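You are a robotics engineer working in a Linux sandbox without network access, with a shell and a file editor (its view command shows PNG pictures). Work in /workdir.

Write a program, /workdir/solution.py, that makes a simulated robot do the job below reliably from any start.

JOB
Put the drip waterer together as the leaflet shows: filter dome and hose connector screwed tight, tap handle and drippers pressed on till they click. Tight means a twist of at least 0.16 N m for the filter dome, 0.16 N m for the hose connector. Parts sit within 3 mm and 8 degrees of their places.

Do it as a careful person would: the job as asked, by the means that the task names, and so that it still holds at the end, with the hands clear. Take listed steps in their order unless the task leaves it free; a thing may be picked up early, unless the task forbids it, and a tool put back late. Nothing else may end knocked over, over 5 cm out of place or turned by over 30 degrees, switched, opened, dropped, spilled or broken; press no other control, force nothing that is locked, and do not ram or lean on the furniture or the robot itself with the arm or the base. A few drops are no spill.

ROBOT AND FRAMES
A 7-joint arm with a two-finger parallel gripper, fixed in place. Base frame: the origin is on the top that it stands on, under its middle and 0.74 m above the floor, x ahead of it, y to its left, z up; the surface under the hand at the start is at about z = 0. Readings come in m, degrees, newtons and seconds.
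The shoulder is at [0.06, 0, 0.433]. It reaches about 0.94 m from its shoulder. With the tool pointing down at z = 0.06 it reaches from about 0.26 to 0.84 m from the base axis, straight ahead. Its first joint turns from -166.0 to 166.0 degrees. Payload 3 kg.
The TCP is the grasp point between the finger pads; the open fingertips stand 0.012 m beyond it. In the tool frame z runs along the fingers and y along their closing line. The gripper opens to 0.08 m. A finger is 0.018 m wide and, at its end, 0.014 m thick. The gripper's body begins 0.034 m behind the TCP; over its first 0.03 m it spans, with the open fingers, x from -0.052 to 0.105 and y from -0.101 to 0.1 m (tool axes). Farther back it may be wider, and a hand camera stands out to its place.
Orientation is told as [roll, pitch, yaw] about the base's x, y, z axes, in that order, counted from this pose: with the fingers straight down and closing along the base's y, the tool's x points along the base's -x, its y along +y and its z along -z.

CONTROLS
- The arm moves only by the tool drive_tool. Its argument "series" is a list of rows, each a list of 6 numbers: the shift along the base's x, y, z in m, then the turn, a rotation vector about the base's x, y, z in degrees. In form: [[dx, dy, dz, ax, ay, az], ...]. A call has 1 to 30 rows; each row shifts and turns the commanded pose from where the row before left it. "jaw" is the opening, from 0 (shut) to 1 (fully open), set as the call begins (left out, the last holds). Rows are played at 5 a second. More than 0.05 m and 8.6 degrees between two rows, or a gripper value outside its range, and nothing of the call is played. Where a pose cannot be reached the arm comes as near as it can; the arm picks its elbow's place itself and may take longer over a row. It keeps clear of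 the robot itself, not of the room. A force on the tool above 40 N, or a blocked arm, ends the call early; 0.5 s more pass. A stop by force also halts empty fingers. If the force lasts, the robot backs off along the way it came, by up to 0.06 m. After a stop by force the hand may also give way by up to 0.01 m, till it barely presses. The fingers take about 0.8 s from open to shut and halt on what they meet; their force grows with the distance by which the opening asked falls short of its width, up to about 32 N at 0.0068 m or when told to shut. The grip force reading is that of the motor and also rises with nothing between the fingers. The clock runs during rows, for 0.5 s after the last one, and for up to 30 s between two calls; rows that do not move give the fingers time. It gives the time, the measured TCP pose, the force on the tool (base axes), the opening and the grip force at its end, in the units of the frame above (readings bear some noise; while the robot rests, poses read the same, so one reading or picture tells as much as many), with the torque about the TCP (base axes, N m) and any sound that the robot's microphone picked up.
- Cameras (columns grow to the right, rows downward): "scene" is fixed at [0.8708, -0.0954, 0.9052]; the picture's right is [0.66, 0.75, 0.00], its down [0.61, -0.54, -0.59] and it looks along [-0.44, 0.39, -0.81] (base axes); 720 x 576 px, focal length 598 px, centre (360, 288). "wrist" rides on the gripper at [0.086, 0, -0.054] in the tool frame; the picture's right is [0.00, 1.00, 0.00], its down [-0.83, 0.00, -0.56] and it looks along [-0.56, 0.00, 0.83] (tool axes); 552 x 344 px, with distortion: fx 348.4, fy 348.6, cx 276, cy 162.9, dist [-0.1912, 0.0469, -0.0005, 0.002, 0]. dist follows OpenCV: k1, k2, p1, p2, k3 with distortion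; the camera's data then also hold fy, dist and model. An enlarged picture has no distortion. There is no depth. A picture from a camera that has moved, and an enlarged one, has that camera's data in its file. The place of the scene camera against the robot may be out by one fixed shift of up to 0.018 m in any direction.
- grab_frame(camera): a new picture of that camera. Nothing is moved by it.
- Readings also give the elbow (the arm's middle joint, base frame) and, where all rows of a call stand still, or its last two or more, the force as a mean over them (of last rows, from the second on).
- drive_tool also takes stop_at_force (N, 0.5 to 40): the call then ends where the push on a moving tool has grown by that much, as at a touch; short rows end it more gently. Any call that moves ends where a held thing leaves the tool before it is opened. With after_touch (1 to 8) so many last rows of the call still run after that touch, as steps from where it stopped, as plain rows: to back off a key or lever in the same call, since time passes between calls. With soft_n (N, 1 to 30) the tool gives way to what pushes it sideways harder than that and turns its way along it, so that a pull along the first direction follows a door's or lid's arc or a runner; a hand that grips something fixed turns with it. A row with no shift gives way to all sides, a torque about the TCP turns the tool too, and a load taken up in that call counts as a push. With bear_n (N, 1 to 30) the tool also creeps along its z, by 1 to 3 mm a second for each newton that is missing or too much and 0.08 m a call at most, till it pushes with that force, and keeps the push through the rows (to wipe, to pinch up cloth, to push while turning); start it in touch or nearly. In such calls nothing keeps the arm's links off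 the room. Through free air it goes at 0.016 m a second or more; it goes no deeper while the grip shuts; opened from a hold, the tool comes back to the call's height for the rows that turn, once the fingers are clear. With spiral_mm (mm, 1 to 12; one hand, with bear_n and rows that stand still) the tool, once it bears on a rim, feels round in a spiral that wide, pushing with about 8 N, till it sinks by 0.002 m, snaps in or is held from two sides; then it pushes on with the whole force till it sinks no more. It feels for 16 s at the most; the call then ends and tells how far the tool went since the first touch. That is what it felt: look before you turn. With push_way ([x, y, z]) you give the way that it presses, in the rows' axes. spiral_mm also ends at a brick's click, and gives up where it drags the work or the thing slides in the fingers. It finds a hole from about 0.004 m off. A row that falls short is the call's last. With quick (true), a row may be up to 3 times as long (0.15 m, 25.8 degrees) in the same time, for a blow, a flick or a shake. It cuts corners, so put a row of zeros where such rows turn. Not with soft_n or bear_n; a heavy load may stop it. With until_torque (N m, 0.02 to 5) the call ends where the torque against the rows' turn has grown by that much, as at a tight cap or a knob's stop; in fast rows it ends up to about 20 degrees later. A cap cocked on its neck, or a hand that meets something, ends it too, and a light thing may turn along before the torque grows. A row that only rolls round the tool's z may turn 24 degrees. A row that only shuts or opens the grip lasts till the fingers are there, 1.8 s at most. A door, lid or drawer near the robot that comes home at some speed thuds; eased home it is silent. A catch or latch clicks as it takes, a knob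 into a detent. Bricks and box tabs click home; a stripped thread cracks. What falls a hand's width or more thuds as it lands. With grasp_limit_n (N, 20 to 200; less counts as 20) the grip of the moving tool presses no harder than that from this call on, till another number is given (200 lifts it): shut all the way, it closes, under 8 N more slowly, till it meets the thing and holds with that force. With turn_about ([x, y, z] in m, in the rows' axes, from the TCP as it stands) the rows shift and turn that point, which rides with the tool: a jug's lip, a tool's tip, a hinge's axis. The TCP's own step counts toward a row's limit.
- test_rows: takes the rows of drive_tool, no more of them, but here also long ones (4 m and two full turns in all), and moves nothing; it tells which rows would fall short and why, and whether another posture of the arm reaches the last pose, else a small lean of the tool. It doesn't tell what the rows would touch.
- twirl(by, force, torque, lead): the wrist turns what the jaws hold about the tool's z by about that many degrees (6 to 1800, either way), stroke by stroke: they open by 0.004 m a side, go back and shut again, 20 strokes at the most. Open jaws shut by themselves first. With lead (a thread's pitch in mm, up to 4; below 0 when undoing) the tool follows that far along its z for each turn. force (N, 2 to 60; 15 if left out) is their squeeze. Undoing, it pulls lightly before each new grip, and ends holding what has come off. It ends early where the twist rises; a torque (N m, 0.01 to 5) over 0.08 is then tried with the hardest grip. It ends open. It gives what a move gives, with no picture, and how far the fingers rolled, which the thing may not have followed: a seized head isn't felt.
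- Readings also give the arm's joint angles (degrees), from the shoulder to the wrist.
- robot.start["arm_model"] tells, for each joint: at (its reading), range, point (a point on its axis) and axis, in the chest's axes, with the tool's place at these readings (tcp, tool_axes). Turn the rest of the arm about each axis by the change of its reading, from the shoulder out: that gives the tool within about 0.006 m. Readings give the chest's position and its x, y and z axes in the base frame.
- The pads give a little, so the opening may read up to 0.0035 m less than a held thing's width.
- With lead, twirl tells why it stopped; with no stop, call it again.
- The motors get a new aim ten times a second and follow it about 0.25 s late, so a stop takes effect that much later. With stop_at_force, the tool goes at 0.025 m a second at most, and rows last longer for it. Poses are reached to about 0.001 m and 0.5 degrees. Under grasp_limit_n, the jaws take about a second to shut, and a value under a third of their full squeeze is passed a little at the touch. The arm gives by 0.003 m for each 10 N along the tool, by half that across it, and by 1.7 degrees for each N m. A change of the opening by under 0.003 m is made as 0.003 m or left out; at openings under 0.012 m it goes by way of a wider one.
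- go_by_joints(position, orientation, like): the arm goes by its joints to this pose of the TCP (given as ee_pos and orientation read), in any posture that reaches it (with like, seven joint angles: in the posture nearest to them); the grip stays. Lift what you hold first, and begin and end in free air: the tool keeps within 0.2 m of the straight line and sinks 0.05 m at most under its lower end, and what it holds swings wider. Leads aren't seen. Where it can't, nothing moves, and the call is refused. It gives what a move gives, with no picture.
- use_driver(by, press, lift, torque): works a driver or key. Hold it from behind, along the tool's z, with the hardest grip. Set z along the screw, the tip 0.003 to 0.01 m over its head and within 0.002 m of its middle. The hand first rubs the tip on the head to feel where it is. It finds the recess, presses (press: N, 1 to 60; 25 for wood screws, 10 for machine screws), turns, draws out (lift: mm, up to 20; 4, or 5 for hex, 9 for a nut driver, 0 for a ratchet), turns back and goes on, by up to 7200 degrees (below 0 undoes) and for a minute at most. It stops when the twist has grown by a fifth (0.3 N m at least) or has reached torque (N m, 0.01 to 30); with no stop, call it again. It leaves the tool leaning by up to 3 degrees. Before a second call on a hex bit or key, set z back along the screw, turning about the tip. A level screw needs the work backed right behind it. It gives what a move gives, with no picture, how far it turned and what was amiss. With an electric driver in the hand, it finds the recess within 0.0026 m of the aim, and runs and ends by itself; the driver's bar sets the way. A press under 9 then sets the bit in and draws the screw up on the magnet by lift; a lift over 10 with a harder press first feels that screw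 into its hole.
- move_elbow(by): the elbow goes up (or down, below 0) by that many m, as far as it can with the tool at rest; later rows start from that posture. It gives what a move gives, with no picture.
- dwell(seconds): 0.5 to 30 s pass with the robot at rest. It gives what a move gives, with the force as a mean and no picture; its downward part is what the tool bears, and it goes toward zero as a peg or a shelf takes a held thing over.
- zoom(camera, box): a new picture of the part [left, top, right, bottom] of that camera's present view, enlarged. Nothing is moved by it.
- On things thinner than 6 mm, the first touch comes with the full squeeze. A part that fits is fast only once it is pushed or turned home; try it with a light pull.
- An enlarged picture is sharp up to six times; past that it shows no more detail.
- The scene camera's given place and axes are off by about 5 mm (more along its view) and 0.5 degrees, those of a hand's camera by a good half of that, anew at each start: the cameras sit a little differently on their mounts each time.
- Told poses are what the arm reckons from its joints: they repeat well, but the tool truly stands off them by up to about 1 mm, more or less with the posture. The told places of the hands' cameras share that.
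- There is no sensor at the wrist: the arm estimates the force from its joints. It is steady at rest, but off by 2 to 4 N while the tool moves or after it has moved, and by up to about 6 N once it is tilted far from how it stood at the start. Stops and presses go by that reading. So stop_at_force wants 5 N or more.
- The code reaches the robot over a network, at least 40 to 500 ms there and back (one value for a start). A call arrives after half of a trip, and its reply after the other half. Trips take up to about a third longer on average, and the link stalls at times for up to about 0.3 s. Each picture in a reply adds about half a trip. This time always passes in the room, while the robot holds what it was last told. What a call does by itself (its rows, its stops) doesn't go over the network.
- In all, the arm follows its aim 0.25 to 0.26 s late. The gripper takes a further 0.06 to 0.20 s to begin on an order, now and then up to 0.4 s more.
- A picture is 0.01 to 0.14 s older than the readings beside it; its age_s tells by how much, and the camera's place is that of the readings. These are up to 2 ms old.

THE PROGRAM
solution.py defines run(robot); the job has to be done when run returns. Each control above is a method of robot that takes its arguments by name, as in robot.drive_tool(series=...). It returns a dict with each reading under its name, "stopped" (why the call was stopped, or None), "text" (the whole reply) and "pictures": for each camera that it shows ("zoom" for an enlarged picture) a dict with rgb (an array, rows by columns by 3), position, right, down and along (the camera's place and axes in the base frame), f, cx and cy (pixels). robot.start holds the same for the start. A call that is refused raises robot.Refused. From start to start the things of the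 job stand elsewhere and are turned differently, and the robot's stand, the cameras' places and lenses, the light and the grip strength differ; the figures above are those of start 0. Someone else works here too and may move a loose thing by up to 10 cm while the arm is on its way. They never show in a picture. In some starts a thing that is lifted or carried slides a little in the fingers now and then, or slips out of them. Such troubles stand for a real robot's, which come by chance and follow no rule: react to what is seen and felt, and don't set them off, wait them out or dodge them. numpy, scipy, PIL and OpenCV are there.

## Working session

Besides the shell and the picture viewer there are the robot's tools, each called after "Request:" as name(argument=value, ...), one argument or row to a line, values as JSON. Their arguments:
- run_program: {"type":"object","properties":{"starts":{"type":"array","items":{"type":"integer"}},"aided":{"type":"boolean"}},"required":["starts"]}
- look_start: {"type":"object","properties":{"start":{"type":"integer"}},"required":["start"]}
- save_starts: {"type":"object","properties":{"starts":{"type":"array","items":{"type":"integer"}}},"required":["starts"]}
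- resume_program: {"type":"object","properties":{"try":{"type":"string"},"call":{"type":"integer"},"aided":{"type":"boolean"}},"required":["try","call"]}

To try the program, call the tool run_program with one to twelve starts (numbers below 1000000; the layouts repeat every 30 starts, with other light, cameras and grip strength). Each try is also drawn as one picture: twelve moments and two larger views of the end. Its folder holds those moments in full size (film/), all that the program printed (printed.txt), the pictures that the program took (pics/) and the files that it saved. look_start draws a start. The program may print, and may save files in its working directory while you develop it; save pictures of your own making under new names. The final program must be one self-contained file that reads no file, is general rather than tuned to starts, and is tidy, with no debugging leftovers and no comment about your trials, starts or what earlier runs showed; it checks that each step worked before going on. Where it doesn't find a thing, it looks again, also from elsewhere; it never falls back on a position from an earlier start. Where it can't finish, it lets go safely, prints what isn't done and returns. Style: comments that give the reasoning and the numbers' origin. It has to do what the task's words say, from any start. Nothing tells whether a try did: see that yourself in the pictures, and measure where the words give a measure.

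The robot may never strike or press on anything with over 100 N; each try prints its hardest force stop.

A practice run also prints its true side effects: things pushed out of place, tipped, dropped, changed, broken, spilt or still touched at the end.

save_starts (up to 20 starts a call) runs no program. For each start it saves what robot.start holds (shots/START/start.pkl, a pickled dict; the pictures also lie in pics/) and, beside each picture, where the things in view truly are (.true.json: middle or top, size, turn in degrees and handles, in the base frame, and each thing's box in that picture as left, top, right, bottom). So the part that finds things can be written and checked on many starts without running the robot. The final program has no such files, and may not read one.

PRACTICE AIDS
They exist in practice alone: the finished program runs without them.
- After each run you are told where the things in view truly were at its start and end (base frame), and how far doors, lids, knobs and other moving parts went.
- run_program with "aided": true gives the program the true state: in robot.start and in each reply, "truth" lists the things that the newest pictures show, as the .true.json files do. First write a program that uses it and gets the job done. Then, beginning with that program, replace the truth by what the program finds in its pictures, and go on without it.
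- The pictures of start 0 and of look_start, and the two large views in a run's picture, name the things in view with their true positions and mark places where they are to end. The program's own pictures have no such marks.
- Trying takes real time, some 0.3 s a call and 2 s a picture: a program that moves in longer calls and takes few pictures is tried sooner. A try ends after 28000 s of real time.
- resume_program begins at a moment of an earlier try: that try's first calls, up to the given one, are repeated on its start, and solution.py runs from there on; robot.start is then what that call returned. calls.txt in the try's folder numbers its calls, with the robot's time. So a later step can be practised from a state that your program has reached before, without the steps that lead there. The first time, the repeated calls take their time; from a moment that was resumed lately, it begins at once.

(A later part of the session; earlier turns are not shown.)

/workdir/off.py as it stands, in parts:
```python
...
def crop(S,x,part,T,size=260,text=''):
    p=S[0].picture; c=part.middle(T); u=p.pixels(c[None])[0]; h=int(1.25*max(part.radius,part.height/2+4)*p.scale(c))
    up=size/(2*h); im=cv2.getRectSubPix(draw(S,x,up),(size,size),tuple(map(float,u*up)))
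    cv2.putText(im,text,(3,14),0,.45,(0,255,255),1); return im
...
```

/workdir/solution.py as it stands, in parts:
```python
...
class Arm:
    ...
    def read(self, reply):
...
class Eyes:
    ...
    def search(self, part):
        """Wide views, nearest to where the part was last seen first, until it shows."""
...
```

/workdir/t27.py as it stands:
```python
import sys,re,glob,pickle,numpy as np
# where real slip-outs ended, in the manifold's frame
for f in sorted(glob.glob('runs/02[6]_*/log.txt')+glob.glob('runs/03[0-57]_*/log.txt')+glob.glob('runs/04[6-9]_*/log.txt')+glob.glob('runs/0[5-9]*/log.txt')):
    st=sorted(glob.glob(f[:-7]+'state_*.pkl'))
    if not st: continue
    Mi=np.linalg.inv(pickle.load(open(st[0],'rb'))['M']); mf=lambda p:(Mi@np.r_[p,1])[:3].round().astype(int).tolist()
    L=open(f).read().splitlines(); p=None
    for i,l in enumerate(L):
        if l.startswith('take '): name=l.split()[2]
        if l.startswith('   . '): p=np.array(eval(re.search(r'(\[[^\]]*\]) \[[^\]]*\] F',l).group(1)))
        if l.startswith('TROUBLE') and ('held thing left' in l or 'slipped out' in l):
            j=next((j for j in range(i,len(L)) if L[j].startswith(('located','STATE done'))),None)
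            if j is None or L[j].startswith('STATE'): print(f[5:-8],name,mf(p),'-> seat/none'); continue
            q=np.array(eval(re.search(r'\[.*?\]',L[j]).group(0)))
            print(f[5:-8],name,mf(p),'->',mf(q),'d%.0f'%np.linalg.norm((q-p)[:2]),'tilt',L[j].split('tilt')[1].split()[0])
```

View /workdir/runs/052_start29/film.png

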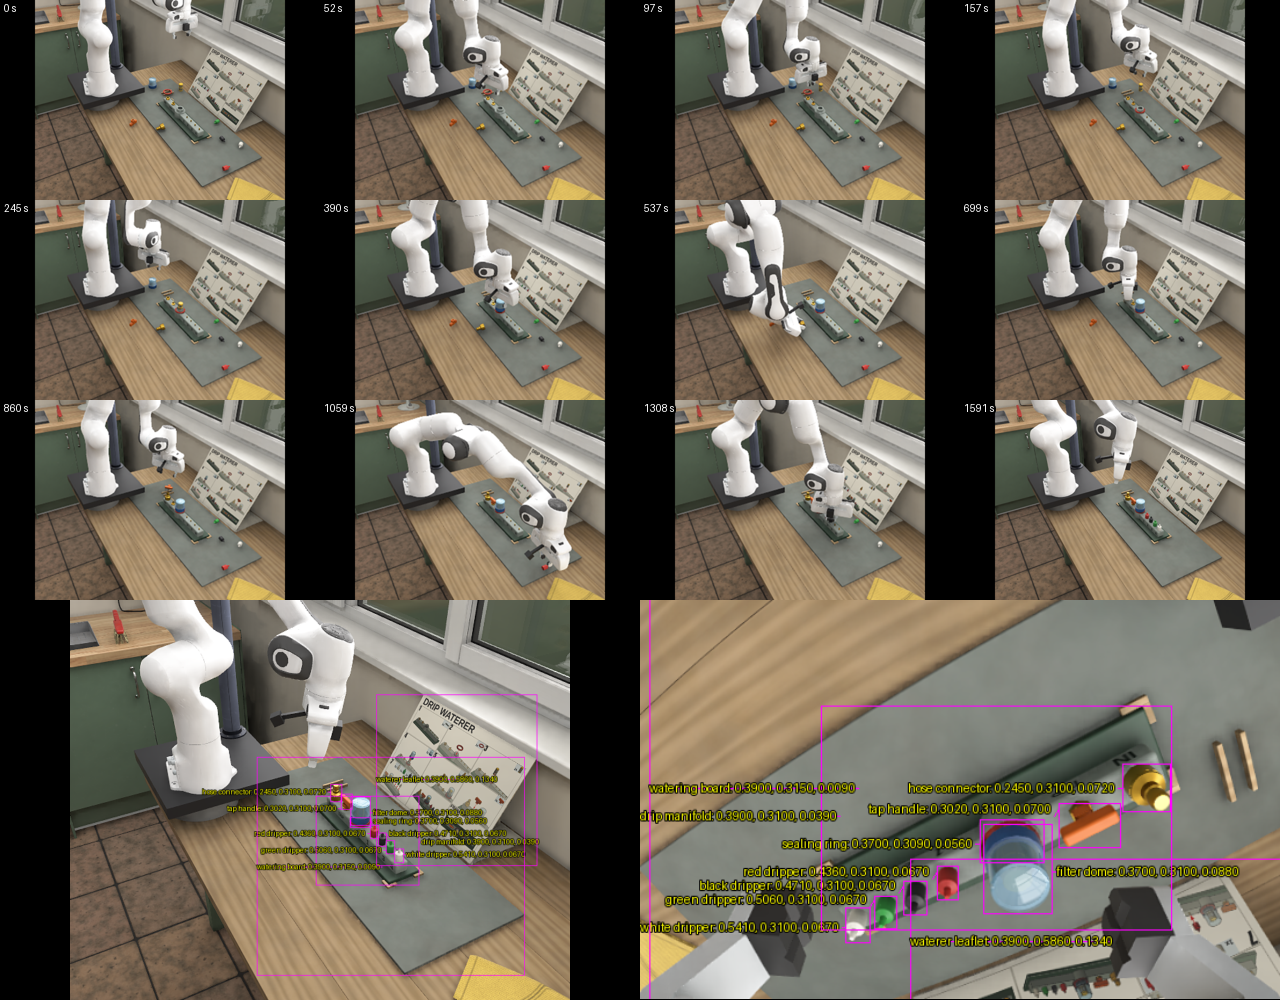

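```bash
cd /workdir && cat m8.py && cp m8.py solution.py
```

```text
def run(robot):
    print(robot.start["text"][:700])
```

Request:
resume_program(
  try="runs/052_start29",
  call=99,
)

```text
start 29: the program ran to its end; ended at 153 s after 0 calls; force stops 0; side effects: none; picture: runs/053_start29/film.png
truly, at the start (base frame, m): sealing ring middle [0.14, 0.37, 0.021], turned 0.0 degrees; filter cartridge middle [0.149, 0.457, 0.032], turned -153.0 degrees; filter dome middle [0.029, 0.327, 0.038], turned -75.0 degrees; hose connector middle [0.408, 0.171, 0.021], turned -104.0 degrees; tap handle middle [0.295, 0.074, 0.014], turned 114.0 degrees; red dripper middle [0.767, 0.293, 0.018], turned 86.0 degrees; black dripper middle [0.623, 0.392, 0.018], turned -8.0 degrees; green dripper middle [0.505, 0.447, 0.018], turned -77.0 degrees; white dripper middle [0.694, 0.437, 0.018], turned -58.0 degrees; waterer leaflet middle [0.39, 0.586, 0.134], turned 0.0 degrees
truly, at the end (base frame, m): sealing ring middle [0.371, 0.31, 0.057], turned 74.0 degrees; filter dome middle [0.029, 0.327, 0.038], turned -75.0 degrees; hose connector middle [0.41, 0.171, 0.021], turned -77.0 degrees; tap handle middle [0.295, 0.074, 0.014], turned 114.0 degrees; red dripper middle [0.763, 0.293, 0.018], turned -176.0 degrees; black dripper middle [0.622, 0.389, 0.018], turned -105.0 degrees; green dripper middle [0.501, 0.447, 0.018], turned -175.0 degrees; white dripper middle [0.691, 0.435, 0.018], turned -156.0 degrees; drip manifold middle [0.39, 0.31, 0.039], turned 0.0 degrees; watering board middle [0.39, 0.315, 0.009], turned 0.0 degrees; waterer leaflet middle [0.39, 0.586, 0.134], turned 0.0 degrees
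clock: 152.5
ee_pos: [0.3697, 0.3096, 0.1168]
orientation: [0.2, 0.1, 75.1]
force: [-0.2, 0.3, -1.8]
wrist_torque: [-0.05, 0.12, 0.07]
grip_width: 0.0439
finger_force: 0.0
joint angles: [42.7, 23.9, 1.6, 146.2, -3.0, 10.2, -28.0]
elbow: [0.2079, 0.1399, 0.689]
joints allow a turn about the tool's z of: [200.0, -230.0]
chest position: [-0.0, 0.0001, 0.4331]
chest axes: [[1.0, 0.0, 0.0], [0.0, 1.0, 0.0], [0.0, 0.0, 1.0]]
```

```bash
cd /workdir && python - <<'EOF'
import numpy as np
calls=[l.split() for l in open('runs/052_start29/calls.txt') if l[0].isdigit()]
t=np.array([float(c[1]) for c in calls]); d=np.diff(np.r_[0,t]); k=[c[3][:2] for c in calls]
i=0
while i<len(k):
    j=i
    while j<len(k) and k[j]=='dr': j+=1
    if j-i>=6: print(i+1,j,t[i],' '.join(f'{x:.1f}' for x in d[i:j]))
    i=max(j,i+1)
EOF
```

```text
134 146 201.7 2.2 3.3 2.6 2.5 2.6 1.7 1.7 1.3 1.6 4.5 1.3 2.5 2.2
183 286 281.4 2.2 4.7 2.5 2.5 5.5 1.8 1.9 1.3 1.8 6.7 1.8 1.9 1.3 1.8 4.7 2.2 2.1 1.3 1.5 5.2 1.7 1.9 1.4 1.5 1.4 1.3 1.8 2.0 1.3 1.5 5.9 2.3 1.9 1.4 1.5 7.5 1.8 1.9 1.3 1.6 6.7 1.8 1.9 1.4 1.5 8.3 1.8 1.9 1.3 1.5 1.7 1.3 1.4 1.3 1.3 1.4 1.3 1.3 1.3 1.4 1.9 1.3 1.8 5.1 1.7 2.0 1.3 1.5 6.4 1.8 2.0 1.4 1.5 4.7 2.2 1.9 1.3 1.6 2.9 1.3 1.3 1.4 1.3 1.3 1.4 1.3 1.3 1.6 1.9 1.3 1.6 3.2 1.3 1.9 1.9 1.3 1.6 1.2 1.3 1.4 1.3 1.8 1.3 3.0
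357 440 605.8 2.2 3.4 2.6 4.7 1.7 1.9 1.4 1.3 5.9 1.8 1.9 1.3 1.4 5.9 1.3 1.3 1.4 1.3 1.3 1.4 1.9 1.3 1.7 4.8 2.2 2.0 1.3 1.3 5.9 1.8 1.9 1.3 1.4 5.1 2.3 1.9 1.3 1.5 4.9 1.7 2.0 1.4 1.5 5.6 1.7 1.9 1.4 1.3 5.5 1.8 1.9 1.3 1.5 5.5 1.8 1.9 1.3 1.4 5.9 2.2 1.9 1.3 1.4 5.1 1.8 1.9 1.3 1.3 1.3 1.3 1.8 2.0 1.3 1.3 1.3 1.4 1.3 1.9 1.4 1.3 1.7 1.3 1.9 2.9
596 601 1021.0 2.2 4.5 2.5 2.6 1.7 2.7
703 709 1182.6 2.2 4.4 2.5 2.5 2.6 1.7 2.7
780 792 1303.9 2.2 4.4 2.6 2.5 2.5 2.0 1.7 1.3 1.4 3.9 2.5 2.5 2.2
865 871 1435.3 2.2 4.7 2.5 2.5 2.5 1.8 2.9
946 952 1559.9 2.1 4.6 2.5 2.5 2.5 1.8 2.7
```

Request:
resume_program(
  try="runs/052_start29",
  call=144,
)

```text
start 29: the program ran to its end; ended at 225 s after 0 calls; force stops 1, the hardest at 40 N; side effects: dw sieve is still touched; picture: runs/054_start29/film.png
truly, at the start (base frame, m): sealing ring middle [0.14, 0.37, 0.021], turned 0.0 degrees; filter cartridge middle [0.149, 0.457, 0.032], turned -153.0 degrees; filter dome middle [0.029, 0.327, 0.038], turned -75.0 degrees; hose connector middle [0.408, 0.171, 0.021], turned -104.0 degrees; tap handle middle [0.295, 0.074, 0.014], turned 114.0 degrees; red dripper middle [0.767, 0.293, 0.018], turned 86.0 degrees; black dripper middle [0.623, 0.392, 0.018], turned -8.0 degrees; green dripper middle [0.505, 0.447, 0.018], turned -77.0 degrees; white dripper middle [0.694, 0.437, 0.018], turned -58.0 degrees; waterer leaflet middle [0.39, 0.586, 0.134], turned 0.0 degrees
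truly, at the end (base frame, m): sealing ring middle [0.371, 0.31, 0.057], turned 74.0 degrees; filter cartridge middle [0.371, 0.31, 0.078], turned 177.0 degrees; filter dome middle [0.029, 0.327, 0.038], turned -75.0 degrees; hose connector middle [0.41, 0.171, 0.021], turned -77.0 degrees; tap handle middle [0.295, 0.074, 0.014], turned 114.0 degrees; red dripper middle [0.763, 0.293, 0.018], turned -176.0 degrees; black dripper middle [0.622, 0.389, 0.018], turned -105.0 degrees; green dripper middle [0.501, 0.447, 0.018], turned -175.0 degrees; white dripper middle [0.691, 0.435, 0.018], turned -156.0 degrees; drip manifold middle [0.39, 0.31, 0.039], turned 0.0 degrees; watering board middle [0.39, 0.315, 0.009], turned 0.0 degrees; waterer leaflet middle [0.39, 0.586, 0.134], turned 0.0 degrees
clock: 224.8
ee_pos: [0.3697, 0.31, 0.115]
orientation: [-0.1, 0.2, 90.0]
force: [-0.1, -0.8, -0.3]
mean force: [-0.18, -0.74, 3.35]
wrist_torque: [0.17, 0.02, 0.06]
grip_width: 0.0
finger_force: 0.0
joint angles: [41.0, 24.3, 2.6, 146.0, -7.4, 9.9, -39.3]
elbow: [0.2121, 0.137, 0.687]
joints allow a turn about the tool's z of: [210.0, -210.0]
chest position: [-0.0001, 0.0001, 0.4331]
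chest axes: [[1.0, 0.0, 0.0001], [0.0, 1.0, 0.0001], [-0.0001, -0.0001, 1.0]]
stops so far: 1, the hardest at 40 N
stopped in row 2: the force on the tool passed its limit at 40 N (the readings are from after the stop); the commanded pose is now the measured one
```

```bash
cd /workdir && cp final_v3.py solution.py && python - <<'EOF'
import glob,re
# the fingertip press in the dev logs: the feel before it and the first bear
for f in sorted(glob.glob('runs/051_*/log.txt')+glob.glob('runs/046_*/log.txt')):
    L=open(f).read().splitlines(); name=None
    for i,l in enumerate(L):
        if l.startswith('take '): name=l.split()[2]
        if l.startswith('press 15'):
            g=lambda s:(re.search(r'\[[^\]]*, ([-\d.]+)\] \[[^\]]*\] F \[[^\]]*, ([-\d.]+)\]',s).groups(), 'stop' if 'stopped' in s else '')
            nxt=[m.split()[1]+':'+m.split()[2] for m in L[i:i+14] if m.startswith(('press','last'))]
            print(f[9:-8],name[:4],*g(L[i-2]),*g(L[i-1]),*nxt)
EOF
```

```text
start141 cart ('115.2', '0.3')  ('114.3', '14.7')  15:-0.64
start144 cart ('118.3', '1.7') stop ('117.4', '13.7')  15:2.45 22:-0.75
start144 drip ('85.0', '1.6')  ('84.1', '16.1')  15:0.15 22:-0.75
start144 drip ('85.1', '2.3')  ('83.9', '15.7')  15:-0.05 22:-0.75
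start144 drip ('85.3', '3.9')  ('83.5', '15.9')  15:-0.45
start198 cart ('114.4', '3.8') stop ('114.3', '14.6')  15:-0.7
start198 hand ('97.5', '1.8') stop ('97.2', '16.6')  15:1.2 22:0.5
start198 drip ('85.3', '4.2') stop ('84.8', '14.6')  15:0.8 22:-0.4
start198 drip ('85.1', '1.6') stop ('83.6', '16.4')  15:-0.39
start199 cart ('115.5', '0.6')  ('114.5', '15.6')  15:-0.52
start199 drip ('85.7', '3.9') stop ('85.1', '14.9')  15:1.08 22:-0.02
start199 drip ('85.7', '1.4')  ('84.8', '14.2')  15:0.78 22:-0.12
start200 cart ('115.0', '0.5')  ('114.5', '13.8')  15:-0.42
start200 drip ('85.4', '1.5') stop ('84.7', '13.9')  15:0.78 22:-0.12
start200 drip ('85.6', '1.9')  ('84.0', '13.9')  15:0.08
start202 cart ('120.1', '-0.1') stop ('114.3', '11.6')  15:-0.78
start202 hand ('97.8', '1.9')  ('97.6', '15.6')  15:1.52 22:0.42
start202 drip ('85.4', '2.7')  ('84.8', '15.0')  15:0.72 22:-0.58
start300 cart ('121.7', '1.9') stop ('120.0', '14.2')  15:5.03 22:-0.77
start300 drip ('85.0', '1.6') stop ('84.1', '14.6')  15:0.13 22:-0.77
start300 drip ('85.0', '5.2')  ('84.5', '14.4')  15:0.53 22:-0.57
start301 cart ('114.8', '0.0') stop ('114.6', '13.8')  15:-0.43
start302 cart ('114.8', '2.1') stop ('114.7', '12.8')  15:-0.27
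start302 drip ('85.4', '1.8') stop ('84.7', '15.8')  15:0.73 22:-0.37
start302 drip ('85.9', '1.5') stop ('85.1', '14.3')  15:1.13 22:-0.07
start302 drip ('85.7', '2.1') stop ('84.1', '15.1')  15:0.13
start303 cart ('114.4', '-0.7')  ('114.1', '14.9')  15:-0.93
start303 drip ('84.9', '1.4')  ('83.3', '17.0')  15:-0.73
start304 cart ('119.0', '2.2') stop ('116.2', '13.0')  15:1.21 22:-0.99
start304 drip ('85.1', '3.5')  ('84.6', '15.3')  15:0.61 22:-0.49
start304 drip ('84.7', '5.1')  ('83.5', '15.4')  15:-0.49
start304 drip ('85.1', '3.8')  ('84.5', '15.0')  15:0.51 22:-0.69
start304 drip ('85.2', '3.5')  ('84.5', '14.7')  15:0.51 22:-0.59
start305 cart ('114.4', '1.5')  ('113.5', '15.2')  15:-1.51
start305 hand ('97.0', '3.7')  ('96.7', '15.0')  15:0.69 22:-0.31
start305 drip ('84.6', '2.3')  ('65.6', '2.6')  15:-18.41
start306 cart ('114.5', '3.6')  ('114.4', '14.1')  15:-0.57
start306 hand ('97.6', '0.8') stop ('97.4', '14.4')  15:1.43 22:0.23
start306 drip ('85.4', '0.6') stop ('84.4', '15.3')  15:0.48 22:-0.32
start306 drip ('85.2', '3.2')  ('83.8', '15.5')  15:-0.17
start307 cart ('115.1', '0.4')  ('114.2', '15.7')  15:-0.98
start308 cart ('115.7', '1.5')  ('114.3', '14.7')  15:-0.63
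start308 drip ('85.3', '-0.2') stop ('83.8', '15.1')  15:-0.08
start308 drip ('85.0', '3.4')  ('84.4', '14.8')  15:0.47 22:-0.53
start308 drip ('84.9', '0.6')  ('83.7', '14.3')  15:-0.23
start309 cart ('114.6', '0.4')  ('114.3', '15.5')  15:-0.61
start309 drip ('84.8', '1.7')  ('84.0', '14.8')  15:0.13 22:0.03 22:-0.77
start309 drip ('85.0', '1.3') stop ('84.0', '14.7')  15:0.09 22:-0.91
start310 cart ('115.4', '0.5')  ('114.3', '17.4')  15:-0.75
start311 cart ('115.2', '0.6')  ('114.4', '14.0')  15:-0.63
```

```bash
cd /workdir; python - <<'EOF'
import glob,re,collections
n=collections.Counter(); s=collections.Counter()
for f in sorted(glob.glob('runs/051_*/log.txt')+glob.glob('runs/046_*/log.txt')+glob.glob('runs/03[3-5]_*/log.txt')):
    L=open(f).read().splitlines(); key=None
    for i,l in enumerate(L):
        if l.startswith('take '):
            w=l.split(); key=(w[2],w[3],'mount' if w[4]=='None' else 'stand' if w[4]=='(0,' else 'move')
        if l.startswith('pick error'): n[key]+=1
        if l.startswith('TROUBLE') and ('held thing left' in l or 'slipped out' in l): s[key]+=1
for k in sorted(n): print(*k,f'{s[k]}/{n[k]}')
EOF
python t27.py | grep ^051
```

```text
cartridge x mount 4/38
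cartridge x stand 0/3
connector x mount 2/35
connector x move 2/16
connector x stand 3/37
dome x mount 2/35
dome x stand 2/4
dome z move 0/1
dripper x mount 2/132
dripper x move 2/26
dripper x stand 5/135
dripper z move 3/20
handle x move 1/17
handle x stand 3/36
handle y mount 0/34
handle z move 0/9
ring x mount 0/34
051_start300 dripper [258, 108, 42] -> [259, 124, 17] d16 tilt 86.28
051_start301 cartridge [-129, 41, 115] -> [-130, 73, 20] d32 tilt 90.54
051_start301 dripper [46, 138, 48] -> [50, 137, 18] d4 tilt 90.08
051_start301 dripper [170, 40, 78] -> [235, 105, 18] d92 tilt 87.14
051_start302 connector [-90, -251, 39] -> [-94, -255, 13] d6 tilt 109.76
051_start302 dripper [158, -83, 69] -> [232, -78, 19] d74 tilt 89.9
051_start302 dripper [139, -61, 67] -> [161, -230, 10] d170 tilt 89.96
051_start303 dome [-129, 99, 92] -> [-141, 109, 38] d16 tilt 0.08
051_start303 connector [-243, -75, 82] -> [-248, -54, 22] d21 tilt 107.1
051_start303 connector [-276, 6, 71] -> [-273, 1, 22] d7 tilt 108.54
051_start303 connector [-273, 79, 72] -> [-320, 86, 21] d47 tilt 107.83
051_start303 handle [195, -101, 75] -> [149, -113, 17] d47 tilt 97.53
051_start304 dome [-295, -17, 79] -> [-285, -17, 38] d10 tilt 0.18
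051_start304 dripper [266, 7, 64] -> [252, 21, 18] d20 tilt 87.29
051_start305 cartridge [-190, 96, 80] -> [-190, 95, 32] d1 tilt 0.24
051_start305 handle [-159, -145, 86] -> [-90, -161, 16] d71 tilt 114.33
051_start305 handle [-54, -112, 95] -> [-95, -63, 21] d64 tilt 87.05
051_start305 dripper [126, 32, 88] -> [120, 76, 18] d45 tilt 87.07
051_start307 cartridge [-264, 131, 68] -> [-263, 131, 32] d1 tilt 0.06
051_start307 connector [-102, -172, 56] -> [-27, -174, 12] d76 tilt 106.56
051_start308 connector [-51, -112, 64] -> [-85, -109, 29] d35 tilt 0.06
```

```bash
cd /workdir && cmp solution.py final_v3.py && echo same && ls runs | grep -E "start(412|433|554|617|741|826|1005)$"
```

```text
same
```

Request:
run_program(
  starts=[412,433,554,617,741,826,1005],
)

```text
start 412: the program ran to its end; ended at 1192 s after 966 calls; force stops 1, the hardest at 40 N; side effects: none; picture: runs/055_start412/film.png
truly, at the start (base frame, m): sealing ring middle [0.255, 0.269, 0.021], turned -45.0 degrees; filter cartridge middle [0.104, 0.323, 0.032], turned -165.0 degrees; filter dome middle [0.17, 0.284, 0.038], turned -49.0 degrees; hose connector middle [0.416, -0.163, 0.021], turned 157.0 degrees; tap handle middle [0.3, -0.107, 0.011], turned -27.0 degrees; red dripper middle [0.611, -0.223, 0.018], turned -101.0 degrees; black dripper middle [0.496, 0.158, 0.018], turned -148.0 degrees; green dripper middle [0.667, -0.099, 0.018], turned 132.0 degrees; white dripper middle [0.7, -0.162, 0.018], turned -144.0 degrees; waterer leaflet middle [0.584, 0.244, 0.134], turned -45.0 degrees; drip manifold middle [0.389, 0.049, 0.039], turned -45.0 degrees; watering board middle [0.392, 0.053, 0.009], turned -45.0 degrees
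truly, at the end (base frame, m): sealing ring middle [0.375, 0.063, 0.056], turned -123.0 degrees; filter dome middle [0.375, 0.063, 0.088], turned -101.0 degrees; hose connector middle [0.287, 0.152, 0.072], turned 115.0 degrees; tap handle middle [0.327, 0.111, 0.07], turned -45.0 degrees; red dripper middle [0.422, 0.017, 0.067], turned 46.0 degrees; black dripper middle [0.447, -0.008, 0.067], turned -93.0 degrees; green dripper middle [0.471, -0.033, 0.067], turned -64.0 degrees; white dripper middle [0.496, -0.058, 0.067], turned 18.0 degrees; drip manifold middle [0.389, 0.049, 0.039], turned -45.0 degrees; watering board middle [0.393, 0.053, 0.009], turned -45.0 degrees; waterer leaflet middle [0.584, 0.244, 0.134], turned -45.0 degrees
the sealing ring does not sit right; trying again
The drip waterer is put together.

start 433: the program ran to its end; ended at 1149 s after 858 calls; force stops 0; side effects: none; picture: runs/055_start433/film.png
truly, at the start (base frame, m): sealing ring middle [0.14, 0.37, 0.021], turned 0.0 degrees; filter cartridge middle [-0.023, 0.325, 0.024], turned 68.0 degrees; filter dome middle [0.121, 0.293, 0.038], turned 48.0 degrees; hose connector middle [0.324, 0.111, 0.013], turned -17.0 degrees; tap handle middle [0.644, 0.173, 0.016], turned 52.0 degrees; red dripper middle [0.524, 0.452, 0.018], turned -118.0 degrees; black dripper middle [0.657, 0.248, 0.018], turned -50.0 degrees; green dripper middle [0.754, 0.327, 0.018], turned 12.0 degrees; white dripper middle [0.633, 0.414, 0.018], turned -45.0 degrees; drip manifold middle [0.39, 0.31, 0.039], turned 0.0 degrees; watering board middle [0.39, 0.315, 0.009], turned 0.0 degrees; waterer leaflet middle [0.39, 0.585, 0.134], turned 0.0 degrees
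truly, at the end (base frame, m): sealing ring middle [0.371, 0.311, 0.056], turned 46.0 degrees; filter dome middle [0.371, 0.311, 0.088], turned -156.0 degrees; hose connector middle [0.246, 0.311, 0.072], turned -104.0 degrees; tap handle middle [0.303, 0.311, 0.07], turned 180.0 degrees; red dripper middle [0.437, 0.311, 0.067], turned -101.0 degrees; black dripper middle [0.472, 0.311, 0.067], turned 21.0 degrees; green dripper middle [0.507, 0.311, 0.067], turned -90.0 degrees; white dripper middle [0.542, 0.311, 0.067], turned 19.0 degrees; drip manifold middle [0.391, 0.311, 0.039], turned 0.0 degrees; watering board middle [0.391, 0.315, 0.009], turned 0.0 degrees; waterer leaflet middle [0.39, 0.585, 0.134], turned 0.0 degrees
The drip waterer is put together.

start 554: the program ran to its end; ended at 1218 s after 985 calls; force stops 0; side effects: none; picture: runs/055_start554/film.png
truly, at the start (base frame, m): sealing ring middle [0.14, 0.37, 0.021], turned 0.0 degrees; filter cartridge middle [0.171, 0.45, 0.032], turned 113.0 degrees; filter dome middle [0.028, 0.379, 0.038], turned -74.0 degrees; hose connector middle [0.489, 0.213, 0.021], turned -95.0 degrees; tap handle middle [0.661, 0.208, 0.016], turned -81.0 degrees; red dripper middle [0.565, 0.461, 0.018], turned -105.0 degrees; black dripper middle [0.767, 0.376, 0.018], turned 38.0 degrees; green dripper middle [0.694, 0.316, 0.018], turned -143.0 degrees; white dripper middle [0.728, 0.419, 0.018], turned 16.0 degrees; drip manifold middle [0.39, 0.31, 0.039], turned 0.0 degrees; watering board middle [0.39, 0.315, 0.009], turned 0.0 degrees; waterer leaflet middle [0.39, 0.585, 0.134], turned 0.0 degrees
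truly, at the end (base frame, m): sealing ring middle [0.37, 0.312, 0.056], turned 74.0 degrees; filter dome middle [0.37, 0.311, 0.088], turned -143.0 degrees; hose connector middle [0.245, 0.311, 0.072], turned -46.0 degrees; tap handle middle [0.302, 0.311, 0.07], turned -180.0 degrees; red dripper middle [0.436, 0.311, 0.067], turned -101.0 degrees; black dripper middle [0.471, 0.311, 0.067], turned 0.0 degrees; green dripper middle [0.506, 0.311, 0.067], turned 8.0 degrees; white dripper middle [0.541, 0.311, 0.067], turned 4.0 degrees; drip manifold middle [0.39, 0.311, 0.039], turned 0.0 degrees; watering board middle [0.39, 0.316, 0.009], turned 0.0 degrees; waterer leaflet middle [0.39, 0.585, 0.134], turned 0.0 degrees
the arm was stopped on its way: the held thing left the tool; the commanded pose is now the measured one; trying again
the white dripper has slipped out; trying again
The drip waterer is put together.

start 617: the program ran to its end; ended at 1167 s after 887 calls; force stops 0; side effects: none; picture: runs/055_start617/film.png
truly, at the start (base frame, m): sealing ring middle [0.552, 0.028, 0.021], turned -135.0 degrees; filter cartridge middle [0.525, -0.12, 0.032], turned 73.0 degrees; filter dome middle [0.617, 0.201, 0.034], turned -93.0 degrees; hose connector middle [0.196, 0.045, 0.013], turned -60.0 degrees; tap handle middle [0.365, 0.139, 0.016], turned -136.0 degrees; red dripper middle [0.111, -0.28, 0.018], turned -43.0 degrees; black dripper middle [0.07, -0.323, 0.018], turned -7.0 degrees; green dripper middle [0.309, -0.355, 0.018], turned 42.0 degrees; white dripper middle [0.055, -0.363, 0.018], turned 16.0 degrees; waterer leaflet middle [0.527, -0.301, 0.134], turned -135.0 degrees; drip manifold middle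 [0.332, -0.106, 0.039], turned -135.0 degrees; watering board middle [0.336, -0.11, 0.009], turned -135.0 degrees
truly, at the end (base frame, m): sealing ring middle [0.347, -0.091, 0.056], turned -81.0 degrees; filter dome middle [0.346, -0.091, 0.088], turned 107.0 degrees; hose connector middle [0.435, -0.003, 0.072], turned -3.0 degrees; tap handle middle [0.394, -0.043, 0.07], turned 45.0 degrees; red dripper middle [0.3, -0.138, 0.067], turned -136.0 degrees; black dripper middle [0.275, -0.163, 0.067], turned 35.0 degrees; green dripper middle [0.25, -0.187, 0.067], turned -168.0 degrees; white dripper middle [0.225, -0.212, 0.067], turned -20.0 degrees; drip manifold middle [0.332, -0.106, 0.039], turned -135.0 degrees; watering board middle [0.336, -0.11, 0.009], turned -135.0 degrees; waterer leaflet middle [0.527, -0.301, 0.134], turned -135.0 degrees
The drip waterer is put together.

start 741: the program ran to its end; ended at 1401 s after 1132 calls; force stops 0; side effects: none; picture: runs/055_start741/film.png
truly, at the start (base frame, m): sealing ring middle [0.37, 0.61, 0.021], turned -90.0 degrees; filter cartridge middle [0.315, 0.63, 0.032], turned 162.0 degrees; filter dome middle [0.288, 0.775, 0.035], turned -180.0 degrees; hose connector middle [0.143, 0.606, 0.016], turned 11.0 degrees; tap handle middle [0.16, 0.481, 0.016], turned -118.0 degrees; red dripper middle [0.46, 0.167, 0.018], turned -151.0 degrees; black dripper middle [0.4, 0.103, 0.018], turned 169.0 degrees; green dripper middle [0.31, -0.025, 0.018], turned 156.0 degrees; white dripper middle [0.368, 0.05, 0.018], turned 157.0 degrees; drip manifold middle [0.31, 0.36, 0.039], turned -90.0 degrees; watering board middle [0.315, 0.36, 0.009], turned -90.0 degrees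; waterer leaflet middle [0.585, 0.36, 0.134], turned -90.0 degrees
truly, at the end (base frame, m): sealing ring middle [0.311, 0.381, 0.056], turned -15.0 degrees; filter dome middle [0.31, 0.38, 0.088], turned -80.0 degrees; hose connector middle [0.311, 0.505, 0.072], turned -96.0 degrees; tap handle middle [0.311, 0.448, 0.07], turned 90.0 degrees; red dripper middle [0.31, 0.314, 0.067], turned 5.0 degrees; black dripper middle [0.31, 0.279, 0.067], turned 12.0 degrees; green dripper middle [0.31, 0.244, 0.067], turned -67.0 degrees; white dripper middle [0.31, 0.209, 0.067], turned 39.0 degrees; drip manifold middle [0.31, 0.36, 0.039], turned -90.0 degrees; watering board middle [0.315, 0.36, 0.009], turned -90.0 degrees; waterer leaflet middle [0.585, 0.36, 0.134], turned -90.0 degrees
the hose connector has slipped out; trying again
the arm was stopped on its way: the held thing left the tool; the commanded pose is now the measured one; trying again
the arm was stopped on its way: the held thing left the tool; the commanded pose is now the measured one; trying again
the arm was stopped on its way: the held thing left the tool; the commanded pose is now the measured one; trying again
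The drip waterer is put together.

start 826: the program ran to its end; ended at 1218 s after 877 calls; force stops 0; side effects: none; picture: runs/055_start826/film.png
truly, at the start (base frame, m): sealing ring middle [0.37, -0.09, 0.021], turned -90.0 degrees; filter cartridge middle [0.297, -0.075, 0.032], turned -19.0 degrees; filter dome middle [0.313, 0.073, 0.035], turned -115.0 degrees; hose connector middle [0.175, -0.432, 0.021], turned 11.0 degrees; tap handle middle [0.194, -0.546, 0.016], turned -44.0 degrees; red dripper middle [0.248, -0.645, 0.018], turned 175.0 degrees; black dripper middle [0.295, -0.71, 0.018], turned 117.0 degrees; green dripper middle [0.358, -0.608, 0.018], turned 170.0 degrees; white dripper middle [0.385, -0.691, 0.018], turned 157.0 degrees; drip manifold middle [0.31, -0.34, 0.039], turned -90.0 degrees; watering board middle [0.315, -0.34, 0.009], turned -90.0 degrees; waterer leaflet middle [0.586, -0.34, 0.134], turned -90.0 degrees
truly, at the end (base frame, m): sealing ring middle [0.31, -0.322, 0.056], turned -164.0 degrees; filter dome middle [0.31, -0.321, 0.088], turned -46.0 degrees; hose connector middle [0.31, -0.196, 0.072], turned -153.0 degrees; tap handle middle [0.31, -0.253, 0.07], turned 90.0 degrees; red dripper middle [0.31, -0.387, 0.067], turned -53.0 degrees; black dripper middle [0.31, -0.422, 0.067], turned 141.0 degrees; green dripper middle [0.31, -0.457, 0.067], turned -20.0 degrees; white dripper middle [0.31, -0.492, 0.067], turned -133.0 degrees; drip manifold middle [0.31, -0.341, 0.039], turned -90.0 degrees; watering board middle [0.315, -0.341, 0.009], turned -90.0 degrees; waterer leaflet middle [0.586, -0.34, 0.134], turned -90.0 degrees
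The drip waterer is put together.

start 1005: the program ran to its end; ended at 1355 s after 1070 calls; force stops 0; side effects: none; picture: runs/055_start1005/film.png
truly, at the start (base frame, m): sealing ring middle [0.37, 0.51, 0.021], turned -90.0 degrees; filter cartridge middle [0.335, 0.652, 0.032], turned 104.0 degrees; filter dome middle [0.302, 0.509, 0.038], turned -8.0 degrees; hose connector middle [0.21, 0.146, 0.021], turned -42.0 degrees; tap handle middle [0.158, 0.458, 0.016], turned -134.0 degrees; red dripper middle [0.242, -0.088, 0.018], turned -139.0 degrees; black dripper middle [0.371, -0.126, 0.018], turned -24.0 degrees; green dripper middle [0.319, -0.066, 0.018], turned -179.0 degrees; white dripper middle [0.436, -0.021, 0.018], turned -173.0 degrees; drip manifold middle [0.31, 0.26, 0.039], turned -90.0 degrees; watering board middle [0.315, 0.26, 0.009], turned -90.0 degrees
truly, at the end (base frame, m): sealing ring middle [0.309, 0.28, 0.056], turned -122.0 degrees; filter dome middle [0.31, 0.279, 0.088], turned 44.0 degrees; hose connector middle [0.31, 0.404, 0.072], turned 114.0 degrees; tap handle middle [0.31, 0.347, 0.07], turned -90.0 degrees; red dripper middle [0.31, 0.213, 0.067], turned -71.0 degrees; black dripper middle [0.31, 0.178, 0.067], turned 31.0 degrees; green dripper middle [0.31, 0.143, 0.067], turned 7.0 degrees; white dripper middle [0.31, 0.108, 0.067], turned -13.0 degrees; drip manifold middle [0.31, 0.259, 0.039], turned -90.0 degrees; watering board middle [0.315, 0.26, 0.009], turned -90.0 degrees; waterer leaflet middle [0.586, 0.26, 0.134], turned -90.0 degrees
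truly, parts that move: right window sash turns from 0 (shut) to 80 (open) degrees: 0 at the start, 0 to 0 on the way, 0 at the end
the arm was stopped on its way: the held thing left the tool; the commanded pose is now the measured one; trying again
the arm was stopped on its way: the held thing left the tool; the commanded pose is now the measured one; trying again
the white dripper has not clicked; trying again
The drip waterer is put together.
```

```bash
cd /workdir; cmp solution.py final_v3.py && cmp solution.py runs/055_start1005/solution.py && cmp solution.py runs/052_start25/solution.py && echo identical; grep -c "held thing left\|slipped out" runs/05[25]_*/printed.txt | tr '\n' ' '; python - <<'EOF'
import glob
from PIL import Image, ImageDraw
fs=sorted(glob.glob('runs/052_*/film.png'))+sorted(glob.glob('runs/055_*/film.png'))
W=Image.new('RGB',(1536,1280))
for k,f in enumerate(fs):
    im=Image.open(f).convert('RGB').crop((640,600,1280,1000)).resize((512,320)); ImageDraw.Draw(im).text((6,4),f.split('/')[1],fill=(0,255,255))
    W.paste(im,(512*(k%3),320*(k//3)))
W.save('v/ends.png')
EOF
```

```text
identical
runs/052_start25/printed.txt:1 runs/052_start26/printed.txt:0 runs/052_start27/printed.txt:0 runs/052_start28/printed.txt:1 runs/052_start29/printed.txt:2 runs/055_start1005/printed.txt:2 runs/055_start412/printed.txt:0 runs/055_start433/printed.txt:0 runs/055_start554/printed.txt:2 runs/055_start617/printed.txt:0 runs/055_start741/printed.txt:4 runs/055_start826/printed.txt:0 
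```

View /workdir/v/ends.png

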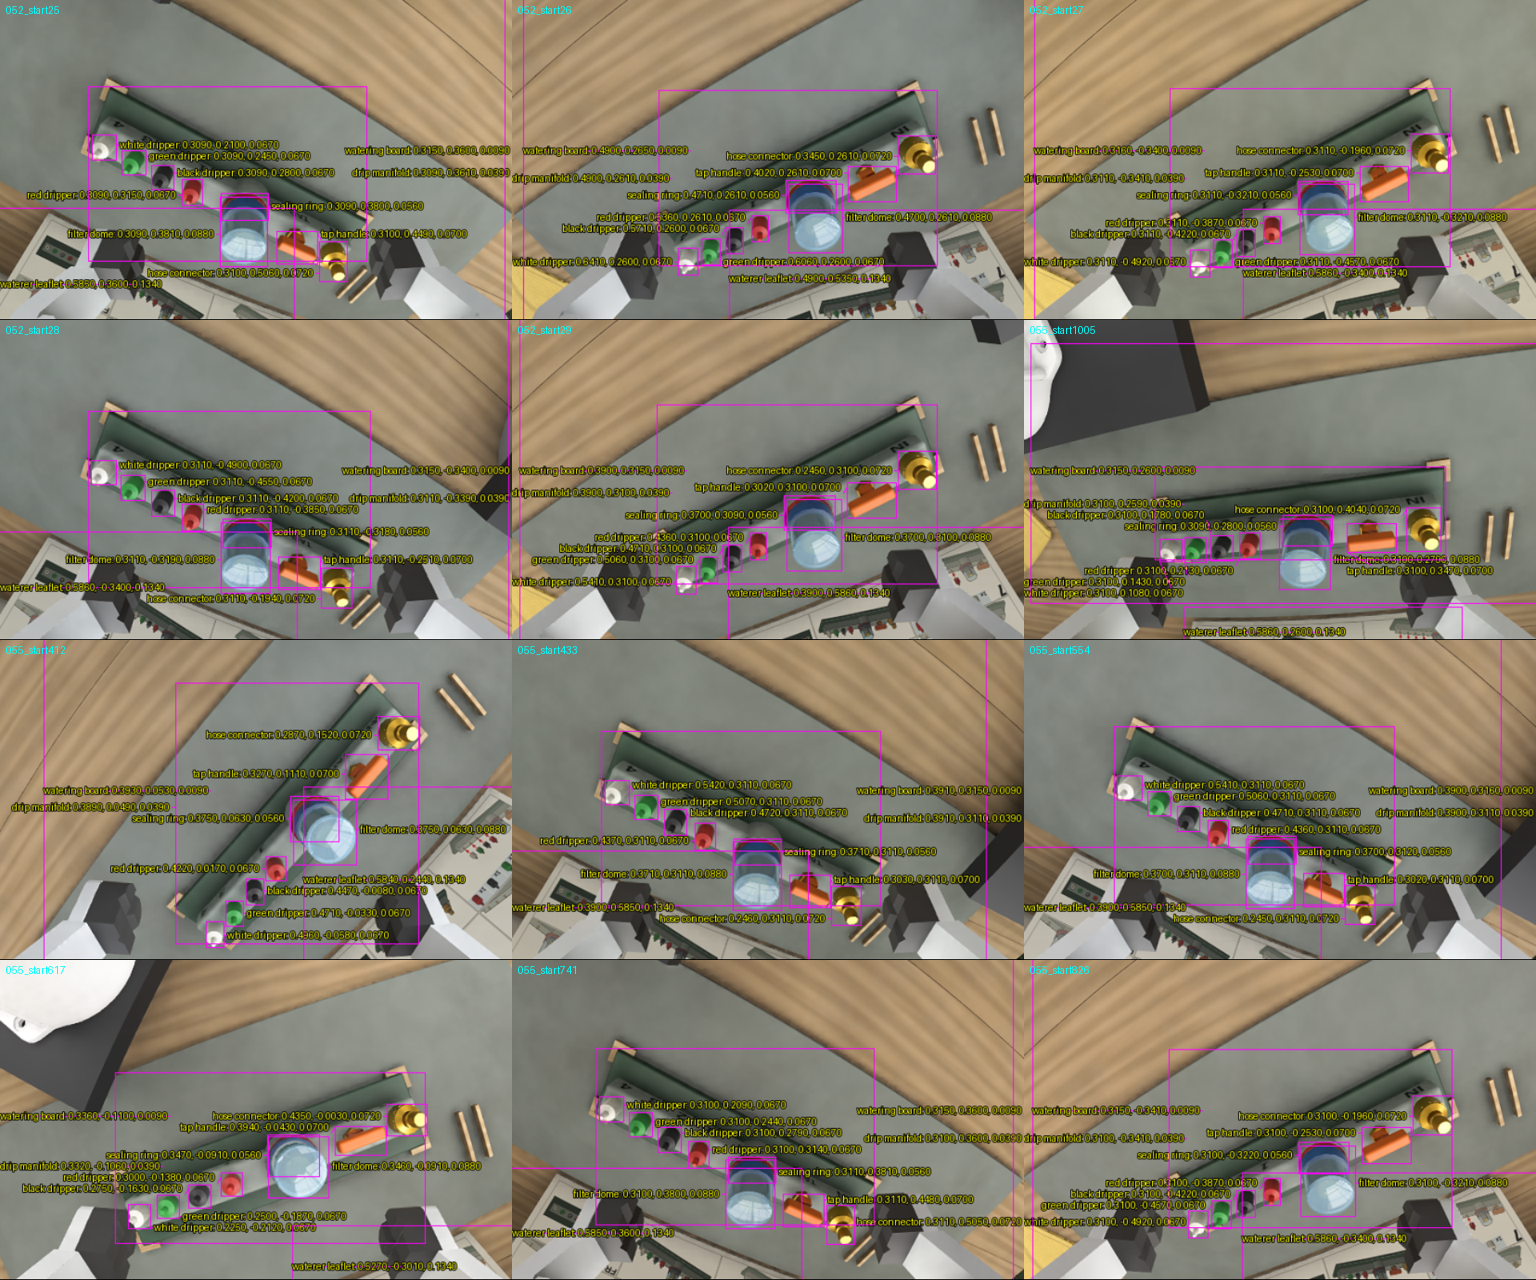

